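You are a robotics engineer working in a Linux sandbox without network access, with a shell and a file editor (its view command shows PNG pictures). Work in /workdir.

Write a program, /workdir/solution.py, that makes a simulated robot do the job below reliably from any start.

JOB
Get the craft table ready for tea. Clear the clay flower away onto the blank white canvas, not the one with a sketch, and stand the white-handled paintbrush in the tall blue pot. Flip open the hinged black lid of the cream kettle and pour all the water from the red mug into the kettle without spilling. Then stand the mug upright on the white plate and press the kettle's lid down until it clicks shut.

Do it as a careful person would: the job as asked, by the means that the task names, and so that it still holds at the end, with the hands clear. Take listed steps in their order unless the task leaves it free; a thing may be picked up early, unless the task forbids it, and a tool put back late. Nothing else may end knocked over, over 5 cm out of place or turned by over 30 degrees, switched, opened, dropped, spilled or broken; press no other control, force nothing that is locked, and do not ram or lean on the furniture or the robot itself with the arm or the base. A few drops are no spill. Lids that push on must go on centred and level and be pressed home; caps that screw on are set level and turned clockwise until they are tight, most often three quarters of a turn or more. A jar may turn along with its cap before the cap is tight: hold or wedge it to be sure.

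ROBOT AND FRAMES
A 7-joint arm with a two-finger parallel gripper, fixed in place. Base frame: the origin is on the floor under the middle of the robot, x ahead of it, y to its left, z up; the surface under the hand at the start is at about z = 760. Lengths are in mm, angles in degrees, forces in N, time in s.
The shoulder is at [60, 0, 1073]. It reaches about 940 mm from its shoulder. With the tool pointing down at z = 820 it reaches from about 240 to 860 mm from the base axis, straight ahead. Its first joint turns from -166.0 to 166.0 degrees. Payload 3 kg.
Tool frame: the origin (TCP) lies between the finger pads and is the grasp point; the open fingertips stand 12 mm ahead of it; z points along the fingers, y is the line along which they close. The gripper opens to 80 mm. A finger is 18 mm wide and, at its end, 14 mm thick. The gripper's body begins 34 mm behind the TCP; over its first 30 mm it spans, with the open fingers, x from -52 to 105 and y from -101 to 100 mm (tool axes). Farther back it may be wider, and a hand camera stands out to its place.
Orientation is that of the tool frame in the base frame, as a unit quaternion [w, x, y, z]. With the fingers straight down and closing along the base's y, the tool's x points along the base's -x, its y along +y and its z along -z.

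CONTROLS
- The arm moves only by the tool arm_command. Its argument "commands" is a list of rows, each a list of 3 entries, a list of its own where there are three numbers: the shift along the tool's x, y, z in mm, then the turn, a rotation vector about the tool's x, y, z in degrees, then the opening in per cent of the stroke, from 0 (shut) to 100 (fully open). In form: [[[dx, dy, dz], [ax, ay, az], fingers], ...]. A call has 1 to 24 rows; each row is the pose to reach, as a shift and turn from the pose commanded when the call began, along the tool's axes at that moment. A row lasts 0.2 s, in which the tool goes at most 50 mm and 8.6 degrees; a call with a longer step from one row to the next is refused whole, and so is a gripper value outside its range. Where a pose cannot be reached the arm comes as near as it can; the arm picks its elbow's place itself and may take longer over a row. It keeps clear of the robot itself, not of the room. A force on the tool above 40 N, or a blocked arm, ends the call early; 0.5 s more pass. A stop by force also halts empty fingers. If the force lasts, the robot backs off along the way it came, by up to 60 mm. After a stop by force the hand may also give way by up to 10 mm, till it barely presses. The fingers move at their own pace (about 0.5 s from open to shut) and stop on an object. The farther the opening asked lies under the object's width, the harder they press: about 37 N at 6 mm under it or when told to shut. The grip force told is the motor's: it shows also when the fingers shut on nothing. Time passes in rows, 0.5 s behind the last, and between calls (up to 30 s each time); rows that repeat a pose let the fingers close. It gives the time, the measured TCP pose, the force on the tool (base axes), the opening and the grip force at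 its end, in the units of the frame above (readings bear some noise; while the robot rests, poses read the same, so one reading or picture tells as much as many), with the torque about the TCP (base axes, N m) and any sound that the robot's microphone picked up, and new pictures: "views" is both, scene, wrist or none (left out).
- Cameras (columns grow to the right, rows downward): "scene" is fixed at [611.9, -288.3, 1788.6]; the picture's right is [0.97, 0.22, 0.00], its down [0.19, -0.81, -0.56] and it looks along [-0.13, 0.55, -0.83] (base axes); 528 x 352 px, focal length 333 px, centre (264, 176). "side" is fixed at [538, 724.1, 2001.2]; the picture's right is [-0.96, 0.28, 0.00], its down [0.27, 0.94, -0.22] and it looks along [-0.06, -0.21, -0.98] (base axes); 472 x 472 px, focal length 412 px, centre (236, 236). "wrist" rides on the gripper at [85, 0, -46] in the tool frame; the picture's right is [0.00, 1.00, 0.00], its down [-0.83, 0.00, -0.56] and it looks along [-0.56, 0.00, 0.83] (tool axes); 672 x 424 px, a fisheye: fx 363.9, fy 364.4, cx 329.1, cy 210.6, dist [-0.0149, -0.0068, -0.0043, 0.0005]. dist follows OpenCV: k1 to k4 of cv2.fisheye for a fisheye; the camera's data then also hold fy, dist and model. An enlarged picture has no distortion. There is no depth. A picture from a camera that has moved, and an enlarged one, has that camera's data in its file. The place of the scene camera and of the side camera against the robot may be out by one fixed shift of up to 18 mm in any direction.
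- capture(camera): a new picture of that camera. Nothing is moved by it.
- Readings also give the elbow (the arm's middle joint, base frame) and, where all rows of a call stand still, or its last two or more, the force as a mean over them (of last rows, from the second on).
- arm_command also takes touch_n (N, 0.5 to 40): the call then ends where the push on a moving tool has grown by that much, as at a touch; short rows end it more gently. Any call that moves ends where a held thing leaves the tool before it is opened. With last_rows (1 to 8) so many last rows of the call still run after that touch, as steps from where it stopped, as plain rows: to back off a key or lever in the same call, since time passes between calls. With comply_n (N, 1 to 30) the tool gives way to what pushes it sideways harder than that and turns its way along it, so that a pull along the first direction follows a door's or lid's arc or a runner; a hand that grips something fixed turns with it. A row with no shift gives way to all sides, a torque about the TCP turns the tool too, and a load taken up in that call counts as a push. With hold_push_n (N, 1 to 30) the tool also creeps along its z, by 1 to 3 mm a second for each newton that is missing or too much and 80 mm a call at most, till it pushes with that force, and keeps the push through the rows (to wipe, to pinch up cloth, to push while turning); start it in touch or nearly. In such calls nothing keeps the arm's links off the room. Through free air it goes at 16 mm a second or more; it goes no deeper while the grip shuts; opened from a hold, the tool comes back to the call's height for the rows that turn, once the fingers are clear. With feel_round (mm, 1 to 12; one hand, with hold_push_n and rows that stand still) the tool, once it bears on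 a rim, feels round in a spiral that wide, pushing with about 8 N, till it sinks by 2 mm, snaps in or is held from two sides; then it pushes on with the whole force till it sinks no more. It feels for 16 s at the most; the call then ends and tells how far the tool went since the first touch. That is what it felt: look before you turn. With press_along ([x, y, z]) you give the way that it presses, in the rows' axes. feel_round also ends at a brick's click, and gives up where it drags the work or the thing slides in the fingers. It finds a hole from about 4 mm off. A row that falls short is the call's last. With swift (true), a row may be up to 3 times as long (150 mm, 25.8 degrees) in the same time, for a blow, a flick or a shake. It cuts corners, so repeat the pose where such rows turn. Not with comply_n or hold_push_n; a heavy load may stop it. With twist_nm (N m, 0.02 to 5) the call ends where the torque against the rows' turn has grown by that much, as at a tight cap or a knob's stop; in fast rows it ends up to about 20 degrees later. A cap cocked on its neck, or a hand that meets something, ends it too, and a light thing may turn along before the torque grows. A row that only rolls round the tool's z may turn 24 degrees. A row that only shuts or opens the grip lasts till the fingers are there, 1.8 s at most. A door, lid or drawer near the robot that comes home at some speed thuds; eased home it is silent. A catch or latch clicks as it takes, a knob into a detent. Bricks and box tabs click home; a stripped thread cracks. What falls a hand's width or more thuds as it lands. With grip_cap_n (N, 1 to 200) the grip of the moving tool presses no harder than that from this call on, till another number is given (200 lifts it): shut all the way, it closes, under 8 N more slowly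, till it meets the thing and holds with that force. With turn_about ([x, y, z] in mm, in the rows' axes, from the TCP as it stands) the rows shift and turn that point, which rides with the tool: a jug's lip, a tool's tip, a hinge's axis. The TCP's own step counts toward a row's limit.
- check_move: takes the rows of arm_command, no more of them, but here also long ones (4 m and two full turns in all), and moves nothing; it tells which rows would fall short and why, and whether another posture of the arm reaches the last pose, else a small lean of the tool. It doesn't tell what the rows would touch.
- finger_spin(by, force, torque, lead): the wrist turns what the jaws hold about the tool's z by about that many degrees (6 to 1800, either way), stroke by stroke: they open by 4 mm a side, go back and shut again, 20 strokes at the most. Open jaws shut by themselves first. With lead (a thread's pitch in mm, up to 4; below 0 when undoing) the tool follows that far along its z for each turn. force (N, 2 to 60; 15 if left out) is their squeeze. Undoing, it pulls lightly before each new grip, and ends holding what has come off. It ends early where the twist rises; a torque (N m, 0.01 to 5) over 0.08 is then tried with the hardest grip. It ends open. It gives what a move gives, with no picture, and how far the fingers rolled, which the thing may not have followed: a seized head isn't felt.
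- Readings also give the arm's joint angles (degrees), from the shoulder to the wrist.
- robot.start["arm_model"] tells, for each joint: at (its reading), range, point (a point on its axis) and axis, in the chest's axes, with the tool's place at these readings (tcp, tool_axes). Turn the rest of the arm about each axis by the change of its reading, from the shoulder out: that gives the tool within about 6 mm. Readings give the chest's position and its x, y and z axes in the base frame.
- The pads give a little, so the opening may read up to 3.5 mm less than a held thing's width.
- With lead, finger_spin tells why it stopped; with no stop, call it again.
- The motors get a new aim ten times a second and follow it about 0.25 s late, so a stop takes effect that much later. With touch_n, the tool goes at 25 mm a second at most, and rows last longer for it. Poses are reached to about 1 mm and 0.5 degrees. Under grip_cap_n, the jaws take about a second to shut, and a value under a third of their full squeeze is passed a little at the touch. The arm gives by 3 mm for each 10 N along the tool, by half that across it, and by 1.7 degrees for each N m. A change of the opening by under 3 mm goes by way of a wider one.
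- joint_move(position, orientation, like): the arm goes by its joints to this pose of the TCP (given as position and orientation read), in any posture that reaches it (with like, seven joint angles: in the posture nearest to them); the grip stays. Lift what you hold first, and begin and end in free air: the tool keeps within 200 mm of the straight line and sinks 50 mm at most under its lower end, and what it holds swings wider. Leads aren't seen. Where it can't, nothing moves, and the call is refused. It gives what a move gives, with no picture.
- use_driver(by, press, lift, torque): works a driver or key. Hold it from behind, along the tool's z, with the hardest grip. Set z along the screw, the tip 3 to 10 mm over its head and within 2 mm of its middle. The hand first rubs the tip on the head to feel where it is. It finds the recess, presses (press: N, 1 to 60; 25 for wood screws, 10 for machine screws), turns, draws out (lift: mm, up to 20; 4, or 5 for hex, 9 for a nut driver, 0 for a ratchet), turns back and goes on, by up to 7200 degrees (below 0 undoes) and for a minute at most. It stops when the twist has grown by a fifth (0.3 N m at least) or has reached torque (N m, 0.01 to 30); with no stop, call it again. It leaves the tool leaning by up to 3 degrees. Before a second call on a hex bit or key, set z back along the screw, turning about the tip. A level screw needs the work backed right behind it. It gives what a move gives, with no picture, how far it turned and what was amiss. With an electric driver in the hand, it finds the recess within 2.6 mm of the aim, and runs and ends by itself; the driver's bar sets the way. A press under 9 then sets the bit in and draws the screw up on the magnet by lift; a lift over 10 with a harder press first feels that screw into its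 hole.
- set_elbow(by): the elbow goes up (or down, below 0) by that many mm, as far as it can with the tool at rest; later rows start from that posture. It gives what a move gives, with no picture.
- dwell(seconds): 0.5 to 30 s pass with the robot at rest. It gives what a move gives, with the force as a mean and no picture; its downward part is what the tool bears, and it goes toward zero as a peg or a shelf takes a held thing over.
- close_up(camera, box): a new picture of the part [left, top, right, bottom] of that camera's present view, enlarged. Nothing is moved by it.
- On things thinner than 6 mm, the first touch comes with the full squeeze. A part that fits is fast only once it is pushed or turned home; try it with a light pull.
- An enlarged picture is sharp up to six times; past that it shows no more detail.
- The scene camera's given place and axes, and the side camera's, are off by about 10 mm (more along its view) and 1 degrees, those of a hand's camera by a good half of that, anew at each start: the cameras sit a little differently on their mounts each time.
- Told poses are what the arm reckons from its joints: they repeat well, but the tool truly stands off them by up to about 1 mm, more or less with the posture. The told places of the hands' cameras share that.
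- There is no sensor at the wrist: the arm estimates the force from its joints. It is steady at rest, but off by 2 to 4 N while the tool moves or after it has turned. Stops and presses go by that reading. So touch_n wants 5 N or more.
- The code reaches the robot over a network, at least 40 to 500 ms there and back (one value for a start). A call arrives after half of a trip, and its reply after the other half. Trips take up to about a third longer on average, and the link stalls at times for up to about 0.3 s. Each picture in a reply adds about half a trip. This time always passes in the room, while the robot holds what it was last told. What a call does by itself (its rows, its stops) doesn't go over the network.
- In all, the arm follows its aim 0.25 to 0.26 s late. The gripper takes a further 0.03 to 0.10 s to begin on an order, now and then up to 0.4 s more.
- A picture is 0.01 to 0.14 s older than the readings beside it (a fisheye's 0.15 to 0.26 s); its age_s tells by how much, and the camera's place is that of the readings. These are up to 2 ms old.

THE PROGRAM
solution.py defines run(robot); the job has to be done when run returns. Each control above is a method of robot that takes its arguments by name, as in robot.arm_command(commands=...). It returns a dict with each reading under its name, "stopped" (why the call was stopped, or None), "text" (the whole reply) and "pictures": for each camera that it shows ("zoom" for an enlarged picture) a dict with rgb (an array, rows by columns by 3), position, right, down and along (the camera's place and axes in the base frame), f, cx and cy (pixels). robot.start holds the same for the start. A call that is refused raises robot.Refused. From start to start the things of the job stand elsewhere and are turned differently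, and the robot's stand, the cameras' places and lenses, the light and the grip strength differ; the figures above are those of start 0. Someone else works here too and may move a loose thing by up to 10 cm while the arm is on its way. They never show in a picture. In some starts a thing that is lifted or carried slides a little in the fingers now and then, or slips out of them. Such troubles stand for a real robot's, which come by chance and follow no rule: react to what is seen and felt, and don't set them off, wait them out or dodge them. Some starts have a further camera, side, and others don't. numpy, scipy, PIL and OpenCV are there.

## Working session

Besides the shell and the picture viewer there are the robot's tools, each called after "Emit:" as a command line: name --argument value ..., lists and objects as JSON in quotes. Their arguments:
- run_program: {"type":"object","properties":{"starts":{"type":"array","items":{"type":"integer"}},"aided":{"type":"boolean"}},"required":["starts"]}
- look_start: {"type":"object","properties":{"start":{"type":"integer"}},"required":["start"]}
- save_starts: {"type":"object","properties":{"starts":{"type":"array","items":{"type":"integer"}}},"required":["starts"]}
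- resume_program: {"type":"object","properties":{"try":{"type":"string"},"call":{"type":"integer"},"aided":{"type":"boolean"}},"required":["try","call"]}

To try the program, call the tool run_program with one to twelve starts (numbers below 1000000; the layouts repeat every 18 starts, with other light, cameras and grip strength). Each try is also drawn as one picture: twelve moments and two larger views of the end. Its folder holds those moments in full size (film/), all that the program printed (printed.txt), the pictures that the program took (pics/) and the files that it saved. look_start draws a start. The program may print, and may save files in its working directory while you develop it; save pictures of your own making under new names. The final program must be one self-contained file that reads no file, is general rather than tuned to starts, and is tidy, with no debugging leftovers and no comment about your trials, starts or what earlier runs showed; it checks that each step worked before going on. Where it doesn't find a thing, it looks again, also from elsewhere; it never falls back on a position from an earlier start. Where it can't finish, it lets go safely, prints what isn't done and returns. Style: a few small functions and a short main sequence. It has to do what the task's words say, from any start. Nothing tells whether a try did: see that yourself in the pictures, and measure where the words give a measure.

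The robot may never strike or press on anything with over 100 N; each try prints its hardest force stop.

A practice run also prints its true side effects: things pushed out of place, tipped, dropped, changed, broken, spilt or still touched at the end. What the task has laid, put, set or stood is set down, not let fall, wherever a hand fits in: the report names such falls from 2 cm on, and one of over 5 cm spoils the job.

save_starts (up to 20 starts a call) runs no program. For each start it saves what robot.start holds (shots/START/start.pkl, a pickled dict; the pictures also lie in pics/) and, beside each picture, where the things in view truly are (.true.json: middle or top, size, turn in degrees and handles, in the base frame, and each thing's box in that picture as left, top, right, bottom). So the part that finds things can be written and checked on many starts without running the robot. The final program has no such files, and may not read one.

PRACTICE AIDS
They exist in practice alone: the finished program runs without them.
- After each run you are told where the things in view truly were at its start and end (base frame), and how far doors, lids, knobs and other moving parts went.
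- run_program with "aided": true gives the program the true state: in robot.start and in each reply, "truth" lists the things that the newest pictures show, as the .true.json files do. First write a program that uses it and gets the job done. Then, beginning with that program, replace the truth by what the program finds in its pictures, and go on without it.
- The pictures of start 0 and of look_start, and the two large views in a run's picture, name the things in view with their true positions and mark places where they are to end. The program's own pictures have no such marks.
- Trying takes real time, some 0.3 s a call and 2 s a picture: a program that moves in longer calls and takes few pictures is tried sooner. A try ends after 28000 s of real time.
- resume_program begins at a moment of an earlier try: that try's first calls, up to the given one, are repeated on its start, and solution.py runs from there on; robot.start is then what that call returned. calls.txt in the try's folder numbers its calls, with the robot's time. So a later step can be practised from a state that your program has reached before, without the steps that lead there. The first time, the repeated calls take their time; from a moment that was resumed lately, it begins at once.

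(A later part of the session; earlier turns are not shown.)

```bash
cd /workdir; wc -l /tmp/f?.txt; cat /tmp/f?.txt | grep -vE ": [0-9]+ $" | cut -c1-250; ps aux | grep fuzz | head; wc -l src/*.py; ls runs | tail -20
```

```text
 3 /tmp/f1.txt
 3 /tmp/f2.txt
 6 total
agent     7163  0.0  0.0   4320  2672 ?        S    05:22   0:00 grep fuzz
  152 src/10_geometry.py
  152 src/20_arm.py
  134 src/30_view.py
  300 src/40_things.py
   45 src/50_plan.py
  247 src/60_scene.py
  329 src/70_steps.py
 1359 total
018_start58
018_start59
018_start61
018_start64
018_start65
018_start66
018_start67
018_start68
018_start69
018_start71
019_start64
020_start55
020_start64
020_start75
020_start78
020_start80
020_start88
021_start64
022_start64
022_start78
```

```bash
cd /workdir; cat src/10_geometry.py src/20_arm.py src/30_view.py
```

```text
"""Gets the craft table ready for tea. Lengths are in mm, angles in degrees, poses are 4 x 4 matrices."""
import functools
import itertools
from collections import namedtuple

import cv2
import numpy as np
from scipy import ndimage
from scipy.optimize import least_squares
from scipy.spatial import cKDTree
from scipy.spatial.transform import Rotation

TABLE = 760.0
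TRAVEL_HEIGHT = TABLE + 450
REACH = 1080
MIDDLE_TWIST = 45
X, Y, Z = np.eye(3)


class Setback(Exception):
    """A step did not work out."""


class Blocked(Setback):
    """The arm did not get to where it was sent."""


class BadHold(Setback):
    """The target cannot be reached with the thing held as it is."""


def require(condition, trouble, kind=Setback):
    if not condition:
        raise kind(trouble)


# ---------------------------------------------------------------- geometry

def norm(v):
    return np.linalg.norm(v, axis=-1)


def unit(v):
    return v / (norm(v)[..., None] + 1e-12)


def heading(angle):
    a = np.radians(angle)
    return np.stack([np.cos(a), np.sin(a), np.zeros_like(a)], axis=-1)


def bearing(v):
    return np.degrees(np.arctan2(v[..., 1], v[..., 0]))


def wrapped(angle):
    return (angle + 180) % 360 - 180


def shift(v):
    pose = np.eye(4)
    pose[:3, 3] = v
    return pose


def turn(axis, angle):
    pose = np.eye(4)
    pose[:3, :3] = cv2.Rodrigues(np.radians(angle) * np.asarray(axis, float))[0]
    return pose


def place(pose):
    return pose[..., :3, 3]


def carried(pose, points):
    """Points given in a pose's own axes, in the axes that the pose is given in."""
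    return points @ np.swapaxes(pose[..., :3, :3], -1, -2) + place(pose)[..., None, :]


def between(a, b, part):
    """The poses this part of the way from the poses a to the poses b."""
    spin = Rotation.from_matrix(np.swapaxes(a[..., :3, :3], -1, -2) @ b[..., :3, :3]).as_rotvec()
    pose = a + (b - a) * part
    pose[..., :3, :3] = a[..., :3, :3] @ Rotation.from_rotvec(spin * part).as_matrix()
    return pose


def apart(a, b):
    """The distance and the angle between poses."""
    cosine = ((a[..., :3, :3] * b[..., :3, :3]).sum(axis=(-1, -2)) - 1) / 2
    return norm(place(b) - place(a)), np.degrees(np.arccos(np.clip(cosine, -1, 1)))


def duration(a, b):
    """How many rows it takes from pose to pose at an easy pace."""
    distance, angle = apart(a, b)
    return np.hypot(distance / 30, angle / 5)


def pointing(at, yaw, lean=0):
    """A tool pose with the fingers down, leaning towards yaw, and the camera on the side behind them."""
    return shift(at) @ turn(Z, yaw) @ turn(Y, 180 - lean)


def raised(pose, by):
    return shift(by * Z) @ pose


def backed(pose, by):
    return pose @ shift(-by * Z)


def yaw_and_lean(pose):
    yaw = bearing(pose[:3, 1]) - 90
    return yaw, np.degrees(np.arctan2(pose[:3, 2] @ heading(yaw), -pose[2, 2]))


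def twist_of(pose):
    """How far the hand is turned against its bearing, counted without a jump within the wrist's range."""
    return wrapped(yaw_and_lean(pose)[0] - bearing(place(pose)) - MIDDLE_TWIST) + MIDDLE_TWIST


def sweep(a, b, count=5):
    """Poses high above the table that lead round the robot from a to b without winding up the wrist."""
    def polar(pose):
        around = bearing(place(pose))
        past_wrist = 200 * pose[:3, 2] @ heading(around)
        radius = np.clip(norm(pose[:2, 3]), max(380, 280 + past_wrist), min(620, 690 + past_wrist))
        return around, radius, max(pose[2, 3], TRAVEL_HEIGHT), twist_of(pose), yaw_and_lean(pose)[1]

    return [pointing(radius * heading(around) + height * Z, around + twist, lean)
            for around, radius, height, twist, lean in np.linspace(polar(a), polar(b), count)]


def overhead(pose):
    """The nearest pose from which the hand can travel."""
    return sweep(pose, pose, 1)[0]


def ring(radius, height, count=36, first=0, last=360):
    return radius * heading(first + (np.arange(count) + 0.5) * (last - first) / count) + height * Z


def beads(radius, middles):
    """Balls, each as x, y, z and radius."""
    return np.c_[middles, np.full(len(middles), radius)]


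def balls(radius, a, b=None, count=1):
    """A row of balls from a to b."""
    return beads(radius, np.linspace(a, a if b is None else b, count))

# ---------------------------------------------------------------- the arm

CAMERA = balls(23, (94, 0, -72))
HAND = np.vstack([
    balls(20, (0, -85, -53), (0, 85, -53), 9), balls(29, (0, -75, -85), (0, 75, -85), 5),
    balls(18, (-40, 0, -62), (-40, 0, -82), 2), CAMERA, balls(12, (60, 0, -90)),
    balls(30, (0, -62, -128), (0, 62, -128), 2), balls(50, (0, 0, -135), (0, 0, -250), 3)])
LIMB_RADII = np.array([58, 58, 58, 58, 70, 70, 95, 95])


def fingers(width):
    return np.vstack([balls(10, (0, side * (width / 2 + 7), 3), (0, side * (width / 2 + 17), -27), 3)
                      for side in (-1, 1)])


class Chain:
    """The arm's kinematics, for many postures at once."""

    def __init__(self, start):
        model = start["arm_model"]
        chest = shift(start["chest position"])
        chest[:3, :3] = np.transpose(start["chest axes"])
        tool = shift(model["tcp"])
        tool[:3, :3] = np.transpose(model["tool_axes"])
        self.tool = chest @ tool
        self.points = carried(chest, np.array(model["point"]))
        self.axes = unit(np.array(model["axis"])) @ chest[:3, :3].T
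        self.at = np.array(model["at"])
        self.low, self.high = np.transpose(model["range"])

    def forward(self, q):
        """The tool's pose, and a point and an axis for each joint."""
        link = np.tile(np.eye(4), (len(q), 1, 1))
        points, axes = [], []
        for point, axis, angle in zip(self.points, self.axes, np.radians(q - self.at).T[..., None, None]):
            points.append(link[:, :3, :3] @ point + place(link))
            axes.append(link[:, :3, :3] @ axis)
            k = np.cross(np.eye(3), axis)
            link[:, :3, :3] = link[:, :3, :3] @ (np.eye(3) + np.sin(angle) * k + (1 - np.cos(angle)) * (k @ k))
            link[:, :3, 3] = points[-1] - link[:, :3, :3] @ point
        return link @ self.tool, np.stack(points, 1), np.stack(axes, 1)

    def track(self, q, goal, rounds):
        """The postures that the least joint motion brings to the goal poses, and by how much they miss."""
        for _ in range(rounds):
            tool, points, axes = self.forward(q)
            spin = Rotation.from_matrix(goal[:, :3, :3] @ np.swapaxes(tool[:, :3, :3], 1, 2)).as_rotvec()
            error = np.c_[(place(goal) - place(tool)) / 300, spin]
            effect = np.concatenate([np.cross(axes, place(tool)[:, None] - points) / 300, axes], axis=2)
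            step = effect @ np.linalg.solve(np.swapaxes(effect, 1, 2) @ effect + 1e-3 * np.eye(6), error[..., None])
            step = np.degrees(step[..., 0])
            q = np.clip(q + step / np.maximum(1, norm(step) / 30)[:, None], self.low, self.high)
        return q, 300 * norm(error)

    def posture(self, goal, swing):
        """Postures for the goal poses with the elbow up and swung aside by about so much."""
        towards = bearing(place(goal) - 150 * goal[:, :3, 2] - self.points[0])
        yaw = np.degrees(np.arctan2(-goal[:, 1, 0] - goal[:, 0, 1], goal[:, 1, 1] - goal[:, 0, 0]))
        middle = (self.low[6] + self.high[6]) / 2
        q = np.tile([0.0, 0, 0, 110, 0, 70, 0], (len(goal), 1))
        q[:, 0], q[:, 2], q[:, 6] = towards + swing, -swing, wrapped(towards - yaw - middle) + middle
        return self.track(q, goal, 14)[0]

    def limbs(self, q):
        """The middles of balls that cover the arm from the wrist to the elbow."""
        _, points, axes = self.forward(q)
        forearm = [points[:, 4] - back * axes[:, 4] + aside * axes[:, 5]
                   for back, aside in ((0, 0), (0, 72), (80, 60), (160, 25), (230, 0), (310, 0))]
        elbow = [points[:, 3] + aside * axes[:, 3] for aside in (-45, 45)]
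        return np.stack(forearm + elbow, 1)

    def strain(self, q):
        """Grows from zero near the joints' stops, with a straight elbow or wrist, and with the elbow far back."""
        to_stop = np.minimum(q - self.low, self.high - q).min(axis=1)
        return sum((np.maximum(0, lack) / 12) ** 2 for lack in (18 - to_stop, 42 - q[:, 3], 22 - q[:, 5], -45 - q[:, 1]))


class Arm:
    """Moves the tool to poses in the base frame and keeps the newest reading."""

    def __init__(self, robot):
        self.robot = robot
        self.chain = Chain(robot.start)
        self.opening = 100.0
        self.sounds = ""
        self.read(robot.start)

    def read(self, reply):
        self.pose = shift(reply["position"])
        self.pose[:3, :3] = Rotation.from_quat(np.roll(reply["orientation"], -1)).as_matrix()
        self.joints = np.array(reply["joint angles"])
        self.width = reply["gripper_width"]
        self.sounds += str(reply.get("heard", ""))
        return reply["stopped"]

    def call(self, control, **arguments):
        """Gives the reason if the call was stopped or refused."""
        try:
            return self.read(control(**arguments))
        except self.robot.Refused as refusal:
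            return str(refusal)

    def rows(self, poses, **options):
        steps = np.linalg.inv(self.pose) @ np.array(poses)
        spins = Rotation.from_matrix(steps[:, :3, :3]).as_rotvec(degrees=True)
        rows = [[step.tolist(), spin.tolist(), self.opening] for step, spin in zip(place(steps), spins)]
        return self.call(self.robot.arm_command, commands=rows, **options)

    def move(self, *goals, pace=1.0):
        """Goes straight from goal to goal, starting and stopping softly."""
        way = np.array([self.pose, *goals])
        times = np.cumsum([0, *(duration(way[:-1], way[1:]) / pace + 0.01)])
        count = int(times[-1]) + 2
        calls = -(-count // 24)
        ease = (1 - np.cos(np.linspace(0, np.pi, -(-count // calls) + 1)[1:])) / 2
        for call in range(calls):
            marks = np.interp((call + ease) / calls * times[-1], times, np.arange(len(way))) - 1e-9
            poses = [between(way[int(mark)], way[int(mark) + 1], mark % 1) for mark in marks]
            stopped = self.rows(poses)
            if stopped or max(apart(self.pose, poses[-1])) > 10:
                raise Blocked(stopped or "the arm fell short")

    def feel(self, goal, force=7):
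        """Creeps towards the goal; tells whether something was touched on the way."""
        count = int(np.clip(apart(self.pose, goal)[0] / 2, 2, 24))
        parts = np.linspace(0, 1, count + 1)[1:]
        stopped = self.rows([between(self.pose, goal, part) for part in parts], touch_n=force)
        require("blocked" not in str(stopped), stopped, Blocked)
        return bool(stopped)

    def jaws(self, width, force=200):
        self.opening = float(np.clip(width / 0.8, 0, 100))
        self.rows([self.pose] * 2, grip_cap_n=force)

    def raise_elbow(self):
        self.call(self.robot.set_elbow, by=300)

    def joint_move(self, goal, posture):
        quaternion = np.roll(Rotation.from_matrix(goal[:3, :3]).as_quat(), 1)
        return self.call(self.robot.joint_move, position=place(goal).tolist(), orientation=quaternion.tolist(),
                         like=(self.chain.posture(goal[None], 0)[0] if posture is None else posture).tolist())

    def swing_to(self, goal, posture=None):
        """Goes by the joints, if need be by way of a pose in which the upper arm is upright and free to turn."""
        if self.joint_move(goal, posture):
            around = bearing(place(self.pose))
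            upright = pointing(620 * heading(around) + TRAVEL_HEIGHT * Z, around + MIDDLE_TWIST)
            self.move(*sweep(self.pose, upright))
            self.raise_elbow()
            if self.joint_move(upright, None) or self.joint_move(goal, posture):
                self.move(*sweep(self.pose, goal), goal)

# ---------------------------------------------------------------- pictures

class View:
    """A picture with its camera's geometry. The hand and what it holds are masked out."""

    def __init__(self, picture, tool, riding, mount, cast):
        self.picture, self.tool, self.riding = picture, tool, riding
        self.rgb = np.ascontiguousarray(picture["rgb"])
        self.focal = np.array([picture["f"], picture.get("fy", picture["f"])])
        self.middle = np.array([picture["cx"], picture["cy"]])
        self.bend = picture.get("dist")
        self.told = shift(picture["position"])
        self.told[:3, :3] = np.transpose([picture[axis] for axis in ("right", "down", "along")])
        self.adjust(mount, cast)

    def mounted(self, mount):
        """The camera's pose if it sits on the hand shifted and turned by these six numbers."""
        error = shift(mount[:3]) @ turn(mount[3:], 1)
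        return self.tool @ error @ np.linalg.inv(self.tool) @ self.told

    def adjust(self, mount, cast):
        self.pose = self.mounted(mount)
        towards = carried(np.linalg.inv(self.pose) @ self.tool, self.riding[:, :3])
        limit = np.sqrt(np.maximum(0, norm(towards) ** 2 - self.riding[:, 3] ** 2))
        free = (self.rays(self.lattice()) @ towards.T < limit).all(axis=-1)
        free = cv2.resize(np.float32(free), self.rgb.shape[1::-1])
        balanced = np.minimum(self.rgb / cast, 255 / cast.max())
        self.layers = np.float32(np.dstack([balanced / np.percentile(balanced.max(axis=-1), 95), free]))

    def lattice(self):
        """Every fourth pixel."""
        return np.dstack(np.meshgrid(*(np.arange(1.5, length, 4) for length in self.rgb.shape[1::-1])))

    def rays(self, pixels):
        """Unit rays in the camera's own axes."""
        flat = (pixels - self.middle) / self.focal
        if self.bend is not None:
            flat = cv2.fisheye.undistortPoints(flat.reshape(1, -1, 2), np.eye(3), self.bend).reshape(flat.shape)
        return unit(np.concatenate([flat, np.ones_like(flat[..., :1])], axis=-1))

    def pixels(self, x, y, z):
        """The column and the row at which points of the base frame show."""
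        right, down, along = (row[0] * x + (row[1] * y + (row[2] * z + row[3]))
                              for row in np.linalg.inv(self.pose)[:3].tolist())
        scale = 1 / np.maximum(along, 1)
        if self.bend is not None:
            radius = np.sqrt(right * right + down * down) + 1e-6
            angle = np.arctan(radius * scale)
            scale = angle / radius * np.polyval(np.float32([*self.bend[::-1], 1]), angle * angle)
        return [np.float32(np.clip(side * scale * f + c, -9, 9999))
                for side, f, c in zip((right, down), self.focal.tolist(), self.middle.tolist())]

    def plan(self, middle, cells, step):
        """The picture as seen from straight above on a level square (rows along y), and where that is in view."""
        side = np.float32(np.arange(-cells, cells + 1) * step)
        x, y, z = middle.tolist()
        blur = 0.4 * step * self.focal[0] / norm(middle - place(self.pose))
        layers = cv2.GaussianBlur(self.layers, (0, 0), blur) if blur > 0.5 else self.layers
        found = cv2.remap(layers, *self.pixels(x + side[None], y + side[:, None], z), cv2.INTER_LINEAR)
        return found[..., :3], found[..., 3] > 0.98


def colour_cast(views):
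    """The tint that grey and white things have in these pictures."""
    colours = np.vstack([view.rgb[::3, ::3].reshape(-1, 3) for view in views]).astype(float)
    colours = colours[(colours.min(axis=1) > 90) & (colours.max(axis=1) < 235)]
    colours, cast = colours / colours[:, 1:2], np.ones(3)
    for spread in (0.28, 0.16, 0.12):
        cast = np.median(colours[np.ptp(colours / cast, axis=1) < spread], axis=0)
    return cast


def calibrate(views):
    """How the camera sits on the hand: the mount with which rays to the same features meet."""
    sift, features, pairs = cv2.SIFT_create(1500, contrastThreshold=0.02), [], []
    for view in views:
        spots, looks = sift.detectAndCompute(cv2.cvtColor(view.rgb, cv2.COLOR_RGB2GRAY), np.uint8(view.layers[..., 3]))
        features.append((view.rays(cv2.KeyPoint_convert(spots)), looks))

    def misses(mount, pairs):
        poses, out = [view.mounted(mount) for view in views], []
        for i, j, rays_i, rays_j in pairs:
            a, b = rays_i @ poses[i][:3, :3].T, rays_j @ poses[j][:3, :3].T
            base = unit(place(poses[j]) - place(poses[i]))
            across_a, across_b = np.cross(base, a), np.cross(base, b)
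            out.append(np.degrees((across_a * b).sum(axis=1) / np.hypot(norm(across_a), norm(across_b))))
        return np.concatenate(out)

    for i, j in itertools.combinations(range(len(views)), 2):
        matches = [(best.queryIdx, best.trainIdx) for best, second in
                   cv2.BFMatcher().knnMatch(features[i][1], features[j][1], k=2) if best.distance < 0.7 * second.distance]
        if len(matches) >= 10:
            a, b = (features[k][0][list(rows)] for k, rows in zip((i, j), zip(*matches)))
            likely = abs(misses(np.zeros(6), [(i, j, a, b)])) < 2
            pairs.append((i, j, a[likely], b[likely]))
    mount = np.zeros(6)
    for loss in ("soft_l1", "cauchy"):
        mount = least_squares(misses, mount, loss=loss, f_scale=0.08, args=(pairs,)).x
    return mount


def raised_points(view, others):
    """Points of whatever stands up from the table, found as the height at which the views agree."""
    eye, size = place(view.pose), view.rgb.shape[1::-1]
    rays = view.rays(view.lattice()) @ view.pose[:3, :3].T
    slope = np.float32(rays / np.maximum(-rays[..., 2:], 0.1))
    heights = np.arange(-8, 310, 6)

    def pattern(source, height):
        points = np.float32(eye + slope * (eye[2] - TABLE - height))
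        spots = [cv2.resize(side, size) for side in source.pixels(*np.moveaxis(points, -1, 0))]
        red, _, _, shown = cv2.split(cv2.remap(source.layers, *spots, cv2.INTER_LINEAR))
        detail = cv2.log(cv2.GaussianBlur(red + 0.15, (0, 0), 1))
        return detail - cv2.blur(detail, (9, 9)), cv2.erode(shown, np.ones((13, 13))) > 0.98

    def overlap(a, b):
        return cv2.blur(a * b, (9, 9))

    own, seen = pattern(view, 0)
    strength, agreement = overlap(own, own), []
    for height in heights:
        votes = np.array([shown * overlap(own, other) / np.sqrt(strength * overlap(other, other) + 2e-8)
                          for other, shown in (pattern(source, height) for source in others)])
        agreement.append((votes.sum(axis=0) - votes.min(axis=0)) / (len(votes) - 1))
    best, score = heights[np.argmax(agreement, axis=0)], np.max(agreement, axis=0)
    rival = np.max([(abs(best - height) > 20) * votes for height, votes in zip(heights, agreement)], axis=0)
    sure = seen & (score > 0.75) & (score > rival + 0.15) & (best > 30) & (best < heights[-1])
    points = eye + cv2.resize(slope, size)[sure] * (eye[2] - TABLE - best[sure, None])
    cells, counts = np.unique(np.round(points / 6), axis=0, return_counts=True)
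    cells = 6 * cells[counts > 3]
    near, around = (cKDTree(cells).query_ball_point(cells, reach, return_length=True) for reach in (15, 32))
    return cells[(near > 5) & (around > (cells[:, 2] - TABLE) / 12)]
```

```bash
cd /workdir; cat src/40_things.py src/50_plan.py
```

```text
# ---------------------------------------------------------------- what the things look like

def ramp(value, zero, one):
    return np.clip((value - zero) / (one - zero), 0, 1)


def brightness(r, g, b):
    return np.maximum(np.maximum(r, g), b) + 0.02


def saturation(r, g, b):
    return 1 - (np.minimum(np.minimum(r, g), b) + 0.02) / brightness(r, g, b)


def white(*rgb):
    return ramp(saturation(*rgb), 0.26, 0.16) * ramp(brightness(*rgb), 0.35, 0.8)


def grey(*rgb):
    return ramp(saturation(*rgb), 0.36, 0.22)


def black(*rgb):
    return ramp(saturation(*rgb), 0.4, 0.25) * ramp(brightness(*rgb), 0.62, 0.42)


def red(r, g, b):
    return ramp(r / (g + 0.02), 1.4, 1.9)


def blue(r, g, b):
    return ramp((b - r) / (b + 0.05), 0.06, 0.18) * ramp(g / (b + 0.01), 0.6, 0.75) * ramp(b, 0.85, 0.65)


def clay(r, g, b):
    warmth = (r - b) / (r + 0.02)
    return ramp(warmth, -0.03, 0.06) * ramp(warmth, 0.28, 0.2) * ramp(g, 0.3, 0.55)


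def orange(r, g, b):
    return ramp((r - g - abs(g - b)) / (r + 0.1), 0.02, 0.16)


def slope(channel):
    level = cv2.GaussianBlur(np.log(channel + 0.15), (0, 0), 0.7)
    return cv2.Sobel(level, -1, 1, 0) + 1j * cv2.Sobel(level, -1, 0, 1)


def edges(*rgb):
    """The strength of edges, with their direction as a doubled angle in the complex plane."""
    slopes = [slope(channel) for channel in rgb]
    energy = sum(abs(s) ** 2 for s in slopes)
    return sum(s ** 2 for s in slopes) / (0.6 * energy + 0.4 * cv2.dilate(energy, np.ones((5, 5))) + 0.03)


def whitening(r, g, b):
    """The direction in which the picture gets whiter, in the complex plane."""
    rise = slope((g + b) / 2)
    return rise / (abs(rise) + 0.15)


Cue = namedtuple("Cue", "test points normals order least", defaults=[0])


def patch(colour, *points):
    """A cue: these points, all at one height, show this colour."""
    return Cue(colour, np.vstack(points), np.zeros(len(np.vstack(points))), 0)


def outline(*curves):
    """A cue: edges run along these curves, all at one height."""
    along = np.vstack([np.gradient(curve, axis=0) for curve in curves])
    return Cue(edges, np.vstack(curves), bearing(along) + 90, 2)


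def stripe(*sides):
    """A cue: a light stripe runs along the x axis between these lines."""
    return Cue(whitening, np.vstack(sides), -90 * np.sign(np.vstack(sides)[:, 1]), 1)


def optional(cue):
    """A cue that may be hidden."""
    return cue._replace(least=0.4)


def both_sides(a, b, count):
    line = np.linspace(a, b, count)
    return line, line * (1, -1, 1)


def petal_arcs():
    return [petal[:3] + ring(petal[3], 0, 9, bearing(petal) - 100, bearing(petal) + 100) for petal in PETALS]


def tube(bottom, top, height):
    return np.vstack([ring(radius, level, 40) for radius, level in np.linspace((bottom, 0), (top, height), 14)])


PETALS = np.array([(8.4, 30.4, 14, 11), (-18.4, 27, 14, 9.5), (-25, -3, 14, 12.5),
                   (-5.6, -27, 14, 13.5), (20.6, -18, 14, 12.5), (24, 10.4, 14, 10.5)])
NOTCHES = ((1.6, -0.7, 39, 69), (-0.6, 5.2, 170, 68), (4.5, 2.6, 105, 76))
BRUSH_END = np.array([-179.0, 0, 3.5])
CANVAS_HEIGHT, POT_HEIGHT = 17, 95
MUG_HEIGHT, MUG_RADIUS = 95, 39
MUG_HANDLE = np.array([(44, 0, 80), (55, 0, 81), (65, 0, 73), (71, 0, 57), (67, 0, 40), (57, 0, 27), (45, 0, 19.0)])
KETTLE_RIM, LID_OPEN = 196, 82
HINGE, KNOB = np.array([-61.4, 0, 199]), np.array([13.0, 0, 221])


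def lid_turn(angle):
    return shift(HINGE) @ turn(-Y, angle) @ shift(-HINGE)


def kettle_body(lid_angle):
    lid = np.vstack([ring(radius, level) for radius, level in ((58, 199), (50, 192), (35, 194), (18, 194), (35, 205))])
    lid = np.vstack([np.minimum(lid, (42, 99, 999)), KNOB + ring(11, 4, 8)])
    handle = [*both_sides((-65, 9, 186), (-132, 9, 184), 8), *both_sides((-138, 8, 175), (-138, 8, 45), 12)]
    spout_and_switch = [*both_sides((42, 41, 196), (79, 3, 196), 7), (-55, -82, 0) + tube(20, 20, 30)]
    return np.vstack([tube(78, 59, KETTLE_RIM), carried(lid_turn(lid_angle), lid), *handle, *spout_and_switch])


class Thing:
    """A thing's looks and shape about its foot, and its pose once it is found.

    The first cue does not depend on how the thing is turned, and a match counts from the score enough on.
    feet lists the heights above the table at which the thing may lie, and symmetry is the turn after which
    it looks the same (0 if it is round)."""

    def __init__(self, name, cues, enough, body, symmetry=360, feet=(0,)):
        self.name, self.cues, self.enough, self.body, self.symmetry, self.feet = name, cues, enough, body, symmetry, feet
        self.size = max(norm(cue.points[:, :2]).max() for cue in cues)
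        self.pose = None
        self.clutter = np.zeros((0, 3))

    @property
    def yaw(self):
        return bearing(self.pose[:3, 0])

    def point(self, local):
        return carried(self.pose, np.array([local], float))[0]

    def top(self):
        return self.point(self.cues[1].points.mean(axis=0))


def describe_things():
    corners = np.array([(100, 75, 17), (-100, 75, 17), (-100, -75, 17), (100, -75, 17)], float)
    sides = [np.linspace(a, b, 16)[1:-1] for a, b in zip(corners, np.roll(corners, 1, axis=0))]
    flower = [patch(clay, ring(8, 14, 6), ring(22, 14, 12)), outline(*petal_arcs()), patch(clay, PETALS[:, :3])]
    canvas = [patch(white, ring(35, 17, 8), ring(68, 17, 24)), outline(*sides)]
    brush = [patch(orange, ring(1, 3.5, 3)), outline(*both_sides((-5, 3.1, 3.5), (-175, 2.7, 3.5), 30)),
             stripe(*both_sides((-45, 3, 3.5), (-175, 2.7, 3.5), 20)),
             patch(white, np.linspace((-45, 0, 3.5), (-175, 0, 3.5), 24)), patch(orange, (-5, 0, 3.5), (5, 0, 3.5))]
    pot = [patch(blue, ring(12, 60, 6), ring(24, 60, 12)), outline(ring(35, 94), ring(31, 94)),
           patch(blue, ring(20, 10, 12))]
    kettle = [outline(ring(59.3, 196, 48)), patch(grey, ring(20, 196, 8), ring(42, 196, 16)),
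              outline(*both_sides((49, 27.3, 196), (70.3, 10.1, 196), 8), *both_sides((53, 30, 196), (75.5, 12, 196), 6)),
              optional(patch(black, *both_sides((-83, 5, 180), (-126, 5, 180), 6))),
              optional(outline(*both_sides((-81, 11, 177), (-123, 11, 177), 8)))]
    mug = [outline(ring(35.4, 95), ring(38.6, 95)), patch(grey, ring(15, 95, 6), ring(31, 95, 16)),
           patch(red, ring(42, 72, 12), *both_sides((48, 3.5, 72), (68, 3.5, 72), 6)),
           optional(patch(red, *both_sides((66, 4, 60), (72, 4, 60), 2)))]
    plate = [outline(ring(99, 19, 60)), patch(white, ring(45, 19, 8), ring(88, 19, 24))]
    return [Thing("flower", flower, 0.16, tube(40, 20, 35), feet=(12, 8, 0, 17)),
            Thing("canvas", canvas, 0.62, np.vstack(sides), symmetry=180),
            Thing("brush", brush, 0.22, np.linspace(BRUSH_END, (7, 0, 3.5), 20), feet=(8, 0, 17)),
            Thing("pot", pot, 0.2, tube(30, 36, POT_HEIGHT), symmetry=0, feet=(0, 8)),
            Thing("kettle", kettle, 0.045, kettle_body(0)),
            Thing("mug", mug, 0.12, np.vstack([tube(MUG_RADIUS, MUG_RADIUS, MUG_HEIGHT), MUG_HANDLE + 5 * X]), feet=(0, 7)),
            Thing("plate", plate, 0.28, tube(70, 100, 20), symmetry=0)]


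# ---------------------------------------------------------------- finding things

def evidence(views, test, middle, cells, step):
    """A cue's test on a level square, averaged over the views, and where any of them sees it."""
    total, weights = 0, 0
    for view in views:
        colour, shown = view.plan(middle, cells, step)
        shown = cv2.erode(np.float32(shown), np.ones((5, 5)))
        total, weights = total + shown * test(*cv2.split(colour)), weights + shown
    return (total / np.maximum(weights, max(1, len(views) / 3))).ravel(), (weights > 0).ravel()


def matches(views, thing, middle, reach, step, yaws):
    """Yields scores from 0 to 1 with the poses near a place that fit the thing's cues, best first."""
    span, cells = int(reach / step), int((reach + thing.size) / step) + 4
    width = 2 * cells + 1
    maps = [evidence(views, cue.test, middle + cue.points[0, 2] * Z, cells, step) for cue in thing.cues]

    def agreement(k, spots, yaw):
        (values, shown), (_, points, normals, order, least) = maps[k], thing.cues[k]
        offsets = np.rint(carried(turn(Z, yaw), points)[:, :2] / step).astype(int)
        index = ((spots + cells) @ (1, width))[:, None] + offsets @ (1, width)
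        found = (values[index] @ np.complex64(np.exp(-1j * order * np.radians(normals + yaw)))).real
        return least + (1 - least) * np.maximum(found, 0) / np.maximum(shown[index].sum(axis=1), 0.3 * len(points))

    spots = np.mgrid[-span:span + 1, -span:span + 1].reshape(2, -1).T
    promise = agreement(0, spots, 0) * (norm(middle[:2] + spots * step) < REACH)
    spots = spots[np.argsort(-promise)[:3000 + len(spots) // 30]]
    scores = np.array([np.prod([agreement(k, spots, yaw) for k in range(len(maps))], axis=0) for yaw in yaws])
    best = scores.max(axis=0)
    while True:
        k = best.argmax()
        yield best[k], shift(middle + np.r_[spots[k] * step, 0]) @ turn(Z, yaws[scores[:, k].argmax()])
        best[norm(spots - spots[k]) * step < 60] = 0


def rough_matches(views, thing, middle, reach, step):
    yaws = np.arange(0, max(thing.symmetry, 1), max(1, np.degrees(1.3 * step / thing.size)))
    return matches(views, thing, middle, reach, step, yaws)


def fine_match(views, thing, pose, reach=6, feet=None):
    """The best score and pose close to a given one."""
    yaws = bearing(pose[:3, 0]) + (np.degrees(np.arange(-7, 8) / thing.size) if thing.symmetry else np.zeros(1))
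    levels = [pose[2, 3]] if feet is None else TABLE + np.array(feet)
    return max((next(matches(views, thing, np.r_[pose[:2, 3], level], reach, 0.8, yaws)) for level in levels),
               key=lambda match: match[0])


def glance(view, thing, strictness=1.0, slack=11):
    """The thing's pose as one picture shows it, if it is still about where it should be."""
    score, pose = fine_match([view], thing, thing.pose, reach=slack + 1)
    return pose if score > strictness * thing.enough and apart(pose, thing.pose)[0] < slack else None


def pencil_marks(views, pose):
    """The share of the canvas at this pose that thin dark lines cover."""
    def thin_and_dark(r, g, b):
        level = cv2.GaussianBlur(np.log(g + 0.05), (0, 0), 1)
        return cv2.medianBlur(np.uint8(np.clip(200 + 100 * level, 0, 255)), 11) / 100 - 2 - level

    darkness = evidence(views, thin_and_dark, place(pose) + CANVAS_HEIGHT * Z, 50, 0.9)[0]
    return np.mean(darkness > 0.03)


def lid_shut(views, kettle):
    """Tells whether the lid's knob and front edge show where they are on a shut kettle."""
    lid = Thing("lid", [outline(KNOB + ring(9, 5, 16)), outline(np.linspace((43, -26, 201), (43, 26, 201), 12))], 0.18, None)
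    return fine_match(views, lid, kettle.pose, reach=3)[0] > lid.enough


def brush_in_pot(views, pot):
    """Tells whether something paler than the pot's blue shows in its mouth."""
    mouth = norm(np.mgrid[-29:30, -29:30].T).ravel() < 29
    tints = [evidence([view], lambda r, g, b: r / (b + 0.03), pot.top(), 29, 1)[0][mouth] for view in views]
    return np.median(np.diff(np.percentile(tints, (50, 99), axis=1), axis=0)) > 0.2


def mug_silhouette(camera, rays):
    """Which of a camera's rays meet the mug; the camera's pose is given in the mug's axes."""
    eye, ways = place(camera), rays @ camera[:3, :3].T
    handle = np.linspace(MUG_HANDLE[:-1], MUG_HANDLE[1:], 3, endpoint=False).reshape(-1, 3) - eye
    on_handle = (ways @ handle.T > np.sqrt(abs(norm(handle) ** 2 - 5.5 ** 2))).any(axis=-1)
    ways = ways / norm(ways[..., :2])[..., None]
    nearest = -ways[..., :2] @ eye[:2]
    inside = MUG_RADIUS ** 2 + nearest ** 2 - eye[:2] @ eye[:2]
    height = eye[2] + ways[..., 2] * (nearest - np.sqrt(abs(inside)))
    return on_handle | (nearest > 0) & (inside > 0) & (height > 3) & (height < MUG_HEIGHT)


def mug_overlap(view, poses):
    """For each pose, how well a mug there would coincide with what shows red, from 0 to 1."""
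    rays = view.rays(view.lattice())
    redness = cv2.resize(red(*cv2.split(view.layers)[:3]), rays.shape[1::-1])
    shapes = (mug_silhouette(np.linalg.inv(pose) @ view.pose, rays) for pose in poses)
    return [redness[shape].sum() / (np.maximum(redness, shape).sum() + 1) for shape in shapes]


def mug_in_hand(view, taken):
    """The mug's pose in the hand: turned and slid from how it was taken so that it covers what shows red."""
    grips = [turn(Y, angle) @ taken.grip @ shift(-slide * Z) for angle in range(-60, 41, 2) for slide in range(-3, 10, 3)]
    return grips[np.argmax(mug_overlap(view, view.tool @ grips))]


def paint_specks(view, grip, length):
    """A map of the tints on this much of the brush's handle, supposing that it is held with this grip."""
    along, across = np.mgrid[-8:length:0.3, -2.4:2.5:0.3][..., None]
    points = carried(view.tool @ grip, BRUSH_END + along * X + (across - grip[1, 3]) * Y + 3 * Z)
    r, _, b, _ = cv2.split(cv2.remap(view.layers, *view.pixels(*np.moveaxis(points, -1, 0)), cv2.INTER_LINEAR))
    tint = np.log((r + 0.05) / (b + 0.05))
    return np.tanh(6 * (tint - ndimage.median_filter(tint, (61, 1))))


def speck_agreement(view, grips, taken):
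    """For each grip, how well the handle's specks agree with those that showed when the brush was taken."""
    length = place(np.linalg.inv(taken.grip))[0] - BRUSH_END[0] - 8
    pattern = paint_specks(taken.view, taken.grip, length)[20:-20, 2:-2]
    return [cv2.matchTemplate(paint_specks(view, grip, length), pattern, cv2.TM_CCORR_NORMED).max() for grip in grips]


def brush_in_hand(view, taken):
    """The brush's pose in the hand: turned from how it was taken so that the specks on its handle agree."""
    pivot = np.array([place(np.linalg.inv(taken.grip))[0], 0, BRUSH_END[2]])
    grips = [taken.grip @ shift(pivot) @ turn(-Y, angle) @ shift(-pivot) for angle in range(-20, 61)]
    agreement = speck_agreement(view, grips, taken)
    require(max(agreement) > 0.3, "the brush has swung round in the fingers", BadHold)
    return grips[np.argmax(agreement)]


# ---------------------------------------------------------------- choosing a way

Option = namedtuple("Option", "cost poses")
SWINGS = (0, -35, 35, -70, 70)
AWKWARD, HOPELESS = 50, 400


def room(obstacles, middles, radii):
    """For each set of balls, the smallest gap to the obstacles."""
    return np.min([obstacles.query(middles[:, radii == r], distance_upper_bound=r + 40)[0].min(axis=1) - r
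                   for r in set(radii)], axis=0)


def clearance(limbs, tool, riding, solid, untouchable):
    """The smallest gap: of the hand and the arm to all solid points, of what rides with the hand to the
    untouchable ones, of the hand to the table, and of the hand's camera and its load to the arm."""
    hand, load = carried(tool, HAND[:, :3]), carried(tool, riding[:, :3])
    jutting = np.vstack([CAMERA, riding])
    to_arm = norm(carried(tool, jutting[:, :3])[:, :, None] - limbs[:, None, 2:]).min(axis=2) - jutting[:, 3] - 65
    return np.min([room(solid, hand, HAND[:, 3]), room(solid, limbs, LIMB_RADII), room(untouchable, load, riding[:, 3]),
                   (hand[..., 2] - HAND[:, 3]).min(axis=1) - TABLE - 8, to_arm.min(axis=1)], axis=0)


def rehearse(chain, postures, ways, *surroundings):
    """What each way costs in strain, tight gaps and missed poses when the arm follows it from the postures."""
    total, postures = np.zeros(len(ways)), postures.copy()
    for leg in range(ways.shape[1] - 1):
        hopeful = total <= max(HOPELESS, total.min())
        q, a, b, costs = postures[hopeful], ways[hopeful, leg], ways[hopeful, leg + 1], []
        for part in np.linspace(0, 1, int(duration(a, b).max()) + 2)[1:]:
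            tool = between(a, b, part)
            q, miss = chain.track(q, tool, 3)
            gap = clearance(chain.limbs(q), tool, *surroundings)
            costs.append(chain.strain(q) + np.maximum(0, (28 - gap) / 10) ** 3 + miss + HOPELESS * (miss > 4))
        postures[hopeful] = q
        total[hopeful] += np.max(costs, axis=0)
    return total


def columns(points):
    """The points with all that lies under them, since what is seen from above may reach down to the table."""
    stack = np.vstack([points - depth * Z for depth in range(0, 320, 12)])
    return stack[stack[:, 2] > TABLE + 20]
```

```bash
cd /workdir; cat src/60_scene.py
```

```text
# ---------------------------------------------------------------- the robot at the table

# What is in the hand: its pose there, balls that cover it, a free line of sight past it, and if it has to stay level.
Hold = namedtuple("Hold", "thing grip shape sight steady")
EMPTY = Hold(None, np.eye(4), np.zeros((0, 4)), (-0.5, 0, 1), False)
# The grip, the fingers' opening and the camera's view at the moment when the thing was taken.
Taken = namedtuple("Taken", "grip width view")
EYE = np.array([85.0, 0, -46])
SURVEY = ((380, 510, 0, -15), (620, 420, 25, -20), (380, 510, 0, 5), (620, 420, -25, -10))


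def viewpoint(hold, pose, point, distance):
    """The pose shifted so that the camera has a free view of the point."""
    return shift(point - carried(pose, EYE + distance * unit(np.array([hold.sight])))[0]) @ pose


def with_look(hold, options, thing):
    """The ways, each with its first pose shifted to where the camera sees the thing."""
    distance = 280 if hold.thing else 170 + norm(thing.body[:, :2] - thing.body[:, :2].mean(axis=0)).max()
    return [Option(cost, [viewpoint(hold, first, thing.top(), distance), *rest]) for cost, (first, *rest) in options]


class Workplace:
    """What the robot knows of the table and of its own hand, and how it gets about."""

    def __init__(self, robot):
        self.robot, self.arm = robot, Arm(robot)
        self.things = describe_things()
        self.flower, self.canvas, self.brush, self.pot, self.kettle, self.mug, self.plate = self.things
        self.mount, self.cast = np.zeros(6), np.ones(3)
        self.overview, self.way, self.blocked = [], [], []
        self.hold, self.taken = EMPTY, None

    def holds(self, thing):
        """Tells whether the thing is in the fingers. One that has slipped out is looked for under them."""
        if self.hold.thing and self.arm.width < self.taken.width / 2:
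            self.let_go(40)
        return self.hold.thing is thing

    def let_go(self, width):
        pose = self.arm.pose @ self.hold.grip
        foot = np.minimum(place(pose), (np.inf, np.inf, TABLE + CANVAS_HEIGHT))
        self.hold.thing.pose = shift(foot) @ turn(Z, bearing(pose[:3, 0]))
        self.hold = EMPTY
        self.arm.jaws(width)

    def riding(self, hold):
        """Balls that cover the fingers and what they hold."""
        return np.vstack([fingers(self.arm.width), np.c_[carried(hold.grip, hold.shape[:, :3]), hold.shape[:, 3]]])

    def obstacles(self, clutter, *spared):
        bodies = [carried(thing.pose, thing.body) for thing in self.things if thing not in spared]
        trunk = np.r_[self.arm.chain.points[0, :2], TABLE] + tube(110, 110, 450)
        return cKDTree(np.vstack([columns(clutter), trunk, *bodies]))

    def plan(self, hold, options, target, by_joints, touch=True, low=False, beam=EMPTY.shape):
        """Rehearses the ways at the target; gives the best one's cost, poses and first posture.

        They are reached either by the joints, in any posture, or from the present posture in a level sweep."""
        arm = self.arm
        costs = np.array([cost + sum(20 * (duration(poses[-1], end) < 4) for end in self.blocked)
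                          for cost, poses in options], float)
        if by_joints:
            ways = np.array([[overhead(poses[0]), *poses] for _, poses in options] * len(SWINGS))
            swings = np.repeat(SWINGS, len(options))
            costs, postures = np.tile(costs, len(SWINGS)) + (swings / 60) ** 2, arm.chain.posture(ways[:, 0], swings)
        else:
            ways = np.array([[arm.pose, *([] if low else sweep(arm.pose, poses[0])), *poses] for _, poses in options])
            postures = np.tile(arm.joints, (len(ways), 1))
        costs += rehearse(arm.chain, postures, ways, np.vstack([self.riding(hold), beam]),
                          self.obstacles(target.clutter, hold.thing),
                          self.obstacles(target.clutter, hold.thing, touch and target))
        best = costs.argmin()
        return costs[best], list(ways[best]), postures[best]

    def go(self, options, target, **manner):
        """Goes to the beginning of the best of the ways at the target; gives its poses."""
        arm, steady, self.way = self.arm, self.hold.steady, []
        plan = functools.partial(self.plan, self.hold, options, target, **manner)
        arm.raise_elbow()
        cost, poses, _ = plan(by_joints=False) if steady else (HOPELESS, None, None)
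        if cost > AWKWARD:
            cost, poses, posture = plan(by_joints=True)
            require(cost < HOPELESS, f"the {target.name} is out of reach", BadHold)
            self.swing_over(poses[0], posture)
            if abs(posture - arm.joints).max() > 22:
                cost, poses, _ = plan(by_joints=False)
                require(cost < AWKWARD, "the arm did not get into a fit posture")
        count = len(options[0].poses)
        lead, way = poses[1:-count], poses[-count:]
        if lead:
            arm.move(lead[0], pace=0.6)
            arm.move(*lead[1:], pace=0.6)
        self.way = [arm.pose, *way]
        arm.move(way[0], pace=0.6 if steady else 1)
        self.way = way
        return way

    def swing_over(self, goal, posture=None):
        turned = abs(bearing(place(goal)) - bearing(place(self.arm.pose)))
        first, *stages, _ = sweep(self.arm.pose, goal, int(turned / 50) + 2)
        self.arm.move(first)
        for stage in stages:
            self.arm.swing_to(stage)
        self.arm.swing_to(goal, posture)

    def back_out(self):
        """Returns to the beginning of the present way from wherever on it the tool is."""
        here = self.arm.pose
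        detours = [duration(a, here) + duration(here, b) - duration(a, b) for a, b in zip(self.way, self.way[1:])]
        if detours:
            nearest, *rest = self.way[np.argmin(detours)::-1]
            self.arm.move(nearest, pace=0.5)
            self.arm.move(nearest, *rest, pace=0.8)
        self.way = []

    def snap(self):
        self.robot.dwell(seconds=0.5)
        picture = self.robot.capture(camera="wrist")["pictures"]["wrist"]
        masked = np.vstack([self.riding(self.hold), HAND[:9]]) + (0, 0, 0, 4)
        return View(picture, self.arm.pose, masked, self.mount, self.cast)

    def survey(self, first, last):
        """Takes pictures from high up between two bearings."""
        self.overview = []
        for around, (radius, height, twist, lean) in zip(np.linspace(first, last, 11), itertools.cycle(SURVEY)):
            goal = pointing(radius * heading(around) + (TABLE + height) * Z, around + twist, lean)
            if self.hold.steady:
                goal = pointing(place(goal), around + 3 * twist, yaw_and_lean(self.arm.pose)[1])
                self.arm.move(*sweep(self.arm.pose, goal), pace=0.6)
            else:
                self.swing_over(goal)
            self.overview.append(self.snap())

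    def sightings(self, thing, count):
        found = rough_matches(self.overview, thing, np.array([350, 0, TABLE + thing.feet[0]]), 1000, 3)
        return [pose for _, pose in itertools.islice(found, count)]

    def take_stock(self):
        """survey the table and note where each thing seems to be"""
        self.survey(75, -50)
        self.mount, self.cast = calibrate(self.overview), colour_cast(self.overview)
        for view in self.overview:
            view.adjust(self.mount, self.cast)
        for thing in self.things:
            thing.pose, = self.sightings(thing, 1)

    def look_round(self, thing):
        """Takes four pictures from close together above the place where the thing should be."""
        point, sight, options = thing.top(), unit(np.array(self.hold.sight)), []
        for lean in [yaw_and_lean(self.arm.pose)[1]] if self.hold.steady else range(-20, 41, 10):
            for twist in range(-120, 121, 20):
                pose = pointing(point, bearing(point) + twist, lean)
                ray = pose[:3, :3] @ sight
                slant = np.degrees(np.arccos(-ray[2])) - (45 if thing is self.pot else 10)
                behind_lid = thing is self.kettle and max(0, ray @ thing.pose[:3, 0])
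                distance = max(340, (TABLE + 385 - point[2]) / -ray[2])
                options.append(Option((slant / 15) ** 2 + (twist / 90) ** 2 + 12 * behind_lid ** 2,
                                      [viewpoint(self.hold, pose, point, distance)]))
        middle, = self.go(options, thing, beam=balls(35, EYE + 120 * sight, EYE + 300 * sight, 6))
        views, outward = [self.snap()], bearing(place(middle))
        for inward, aside, up in ((15, 50, 0), (55, 0, 25), (25, -45, 10)):
            self.arm.move(shift(aside * heading(outward + 90) - inward * heading(outward) + up * Z) @ middle, pace=0.6)
            views.append(self.snap())
        return views

    def examine(self, thing):
        """Looks closely for the thing near where it should be; gives the pictures if it is there."""
        views, near = self.look_round(thing), np.r_[thing.top()[:2], TABLE + thing.feet[0]]
        guesses = [thing.pose, *(pose for _, pose in itertools.islice(rough_matches(views, thing, near, 200, 2), 3))]
        partner = {self.flower: self.canvas, self.canvas: self.flower, self.plate: self.mug}.get(thing)
        for score, pose in sorted((fine_match(views, thing, guess, feet=thing.feet) for guess in guesses),
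                                  key=lambda match: -match[0]):
            stacked = partner not in (None, self.hold.thing) and apart(pose, partner.pose)[0] < 70
            sketched = thing is self.canvas and not stacked and pencil_marks(views, pose) > 0.01
            if score > thing.enough * (0.5 if stacked else 1) and not sketched:
                thing.pose = pose
                self.note_clutter(thing, views)
                return views
        return None

    def note_clutter(self, thing, views):
        points = raised_points(views[0], views[1:])
        known = cKDTree(self.obstacles(points[:0], self.hold.thing).data[:, :2])
        margin = 50 if thing is self.kettle else 14
        thing.clutter = points[(known.query(points[:, :2])[0] > margin) & (norm(points - thing.top()) > 45)]

    def find(self, thing):
        """Looks where the thing was last seen, then wherever the survey suggests, then surveys anew."""
        def likely_poses():
            yield (last := thing.pose)
            yield from (pose for pose in self.sightings(thing, 4) if apart(pose, last)[0] > 50)
            self.survey(-60, 85)
            yield from self.sightings(thing, 4)

        for thing.pose in likely_poses():
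            if views := self.examine(thing):
                return views
        raise Setback(f"the {thing.name} is nowhere to be seen")

    def check_load(self, view):
        """Notes how what is held sits in the fingers now; tells whether that is as it was."""
        thing, grip = self.hold[:2]
        require(self.holds(thing), f"the {thing and thing.name} slipped out")
        measure = {self.mug: mug_in_hand, self.brush: brush_in_hand}.get(thing)
        seen = measure(view, self.taken) if measure else grip
        if apart(seen, grip)[1] > 7:
            self.hold = self.hold._replace(grip=seen)
        return self.hold.grip is grip

    def look_past_load(self):
        view = self.snap()
        require(self.check_load(view), "what is held has turned in the fingers")
        return view

    def prospect(self, hold, thing, options, **manner):
        """What it would cost to approach the thing with this hold."""
        return min(self.plan(hold, with_look(hold, options, thing), thing, True, **manner)[0], HOPELESS / 4)

    def close_in(self, thing):
        """Goes on to just above the thing and tells whether it is still there; if not, draws back."""
        self.arm.move(self.way[1], pace=0.6)
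        view = self.snap()
        there = mug_overlap(view, [thing.pose])[0] > 0.7 if thing is self.mug else glance(view, thing, 0.6) is not None
        if not there:
            self.back_out()
        return there

    def approach(self, thing, options, **manner):
        """Like go, but each way begins with a last look to see that the thing is still in its place.

        Gives the way's other poses, set right by that look."""
        options, expected = with_look(self.hold, options, thing), thing.pose
        self.go(options, thing, **manner)
        seen = glance(self.look_past_load(), thing)
        stays_in_view = thing not in (self.pot, self.kettle)
        if seen is None or (stays_in_view and not self.close_in(thing)):
            self.find(thing)
            seen = thing.pose
            require(apart(seen, expected)[0] < 6, f"the {thing.name} has been moved")
            self.go(options, thing, **manner)
        look, *poses = self.way
        drift = place(seen @ np.linalg.inv(expected) @ poses[1]) - place(poses[1])
        self.way[1:] = [shift(look[:3, 1] * (look[:3, 1] @ drift)) @ pose for pose in poses]
        return self.way[1:]
```

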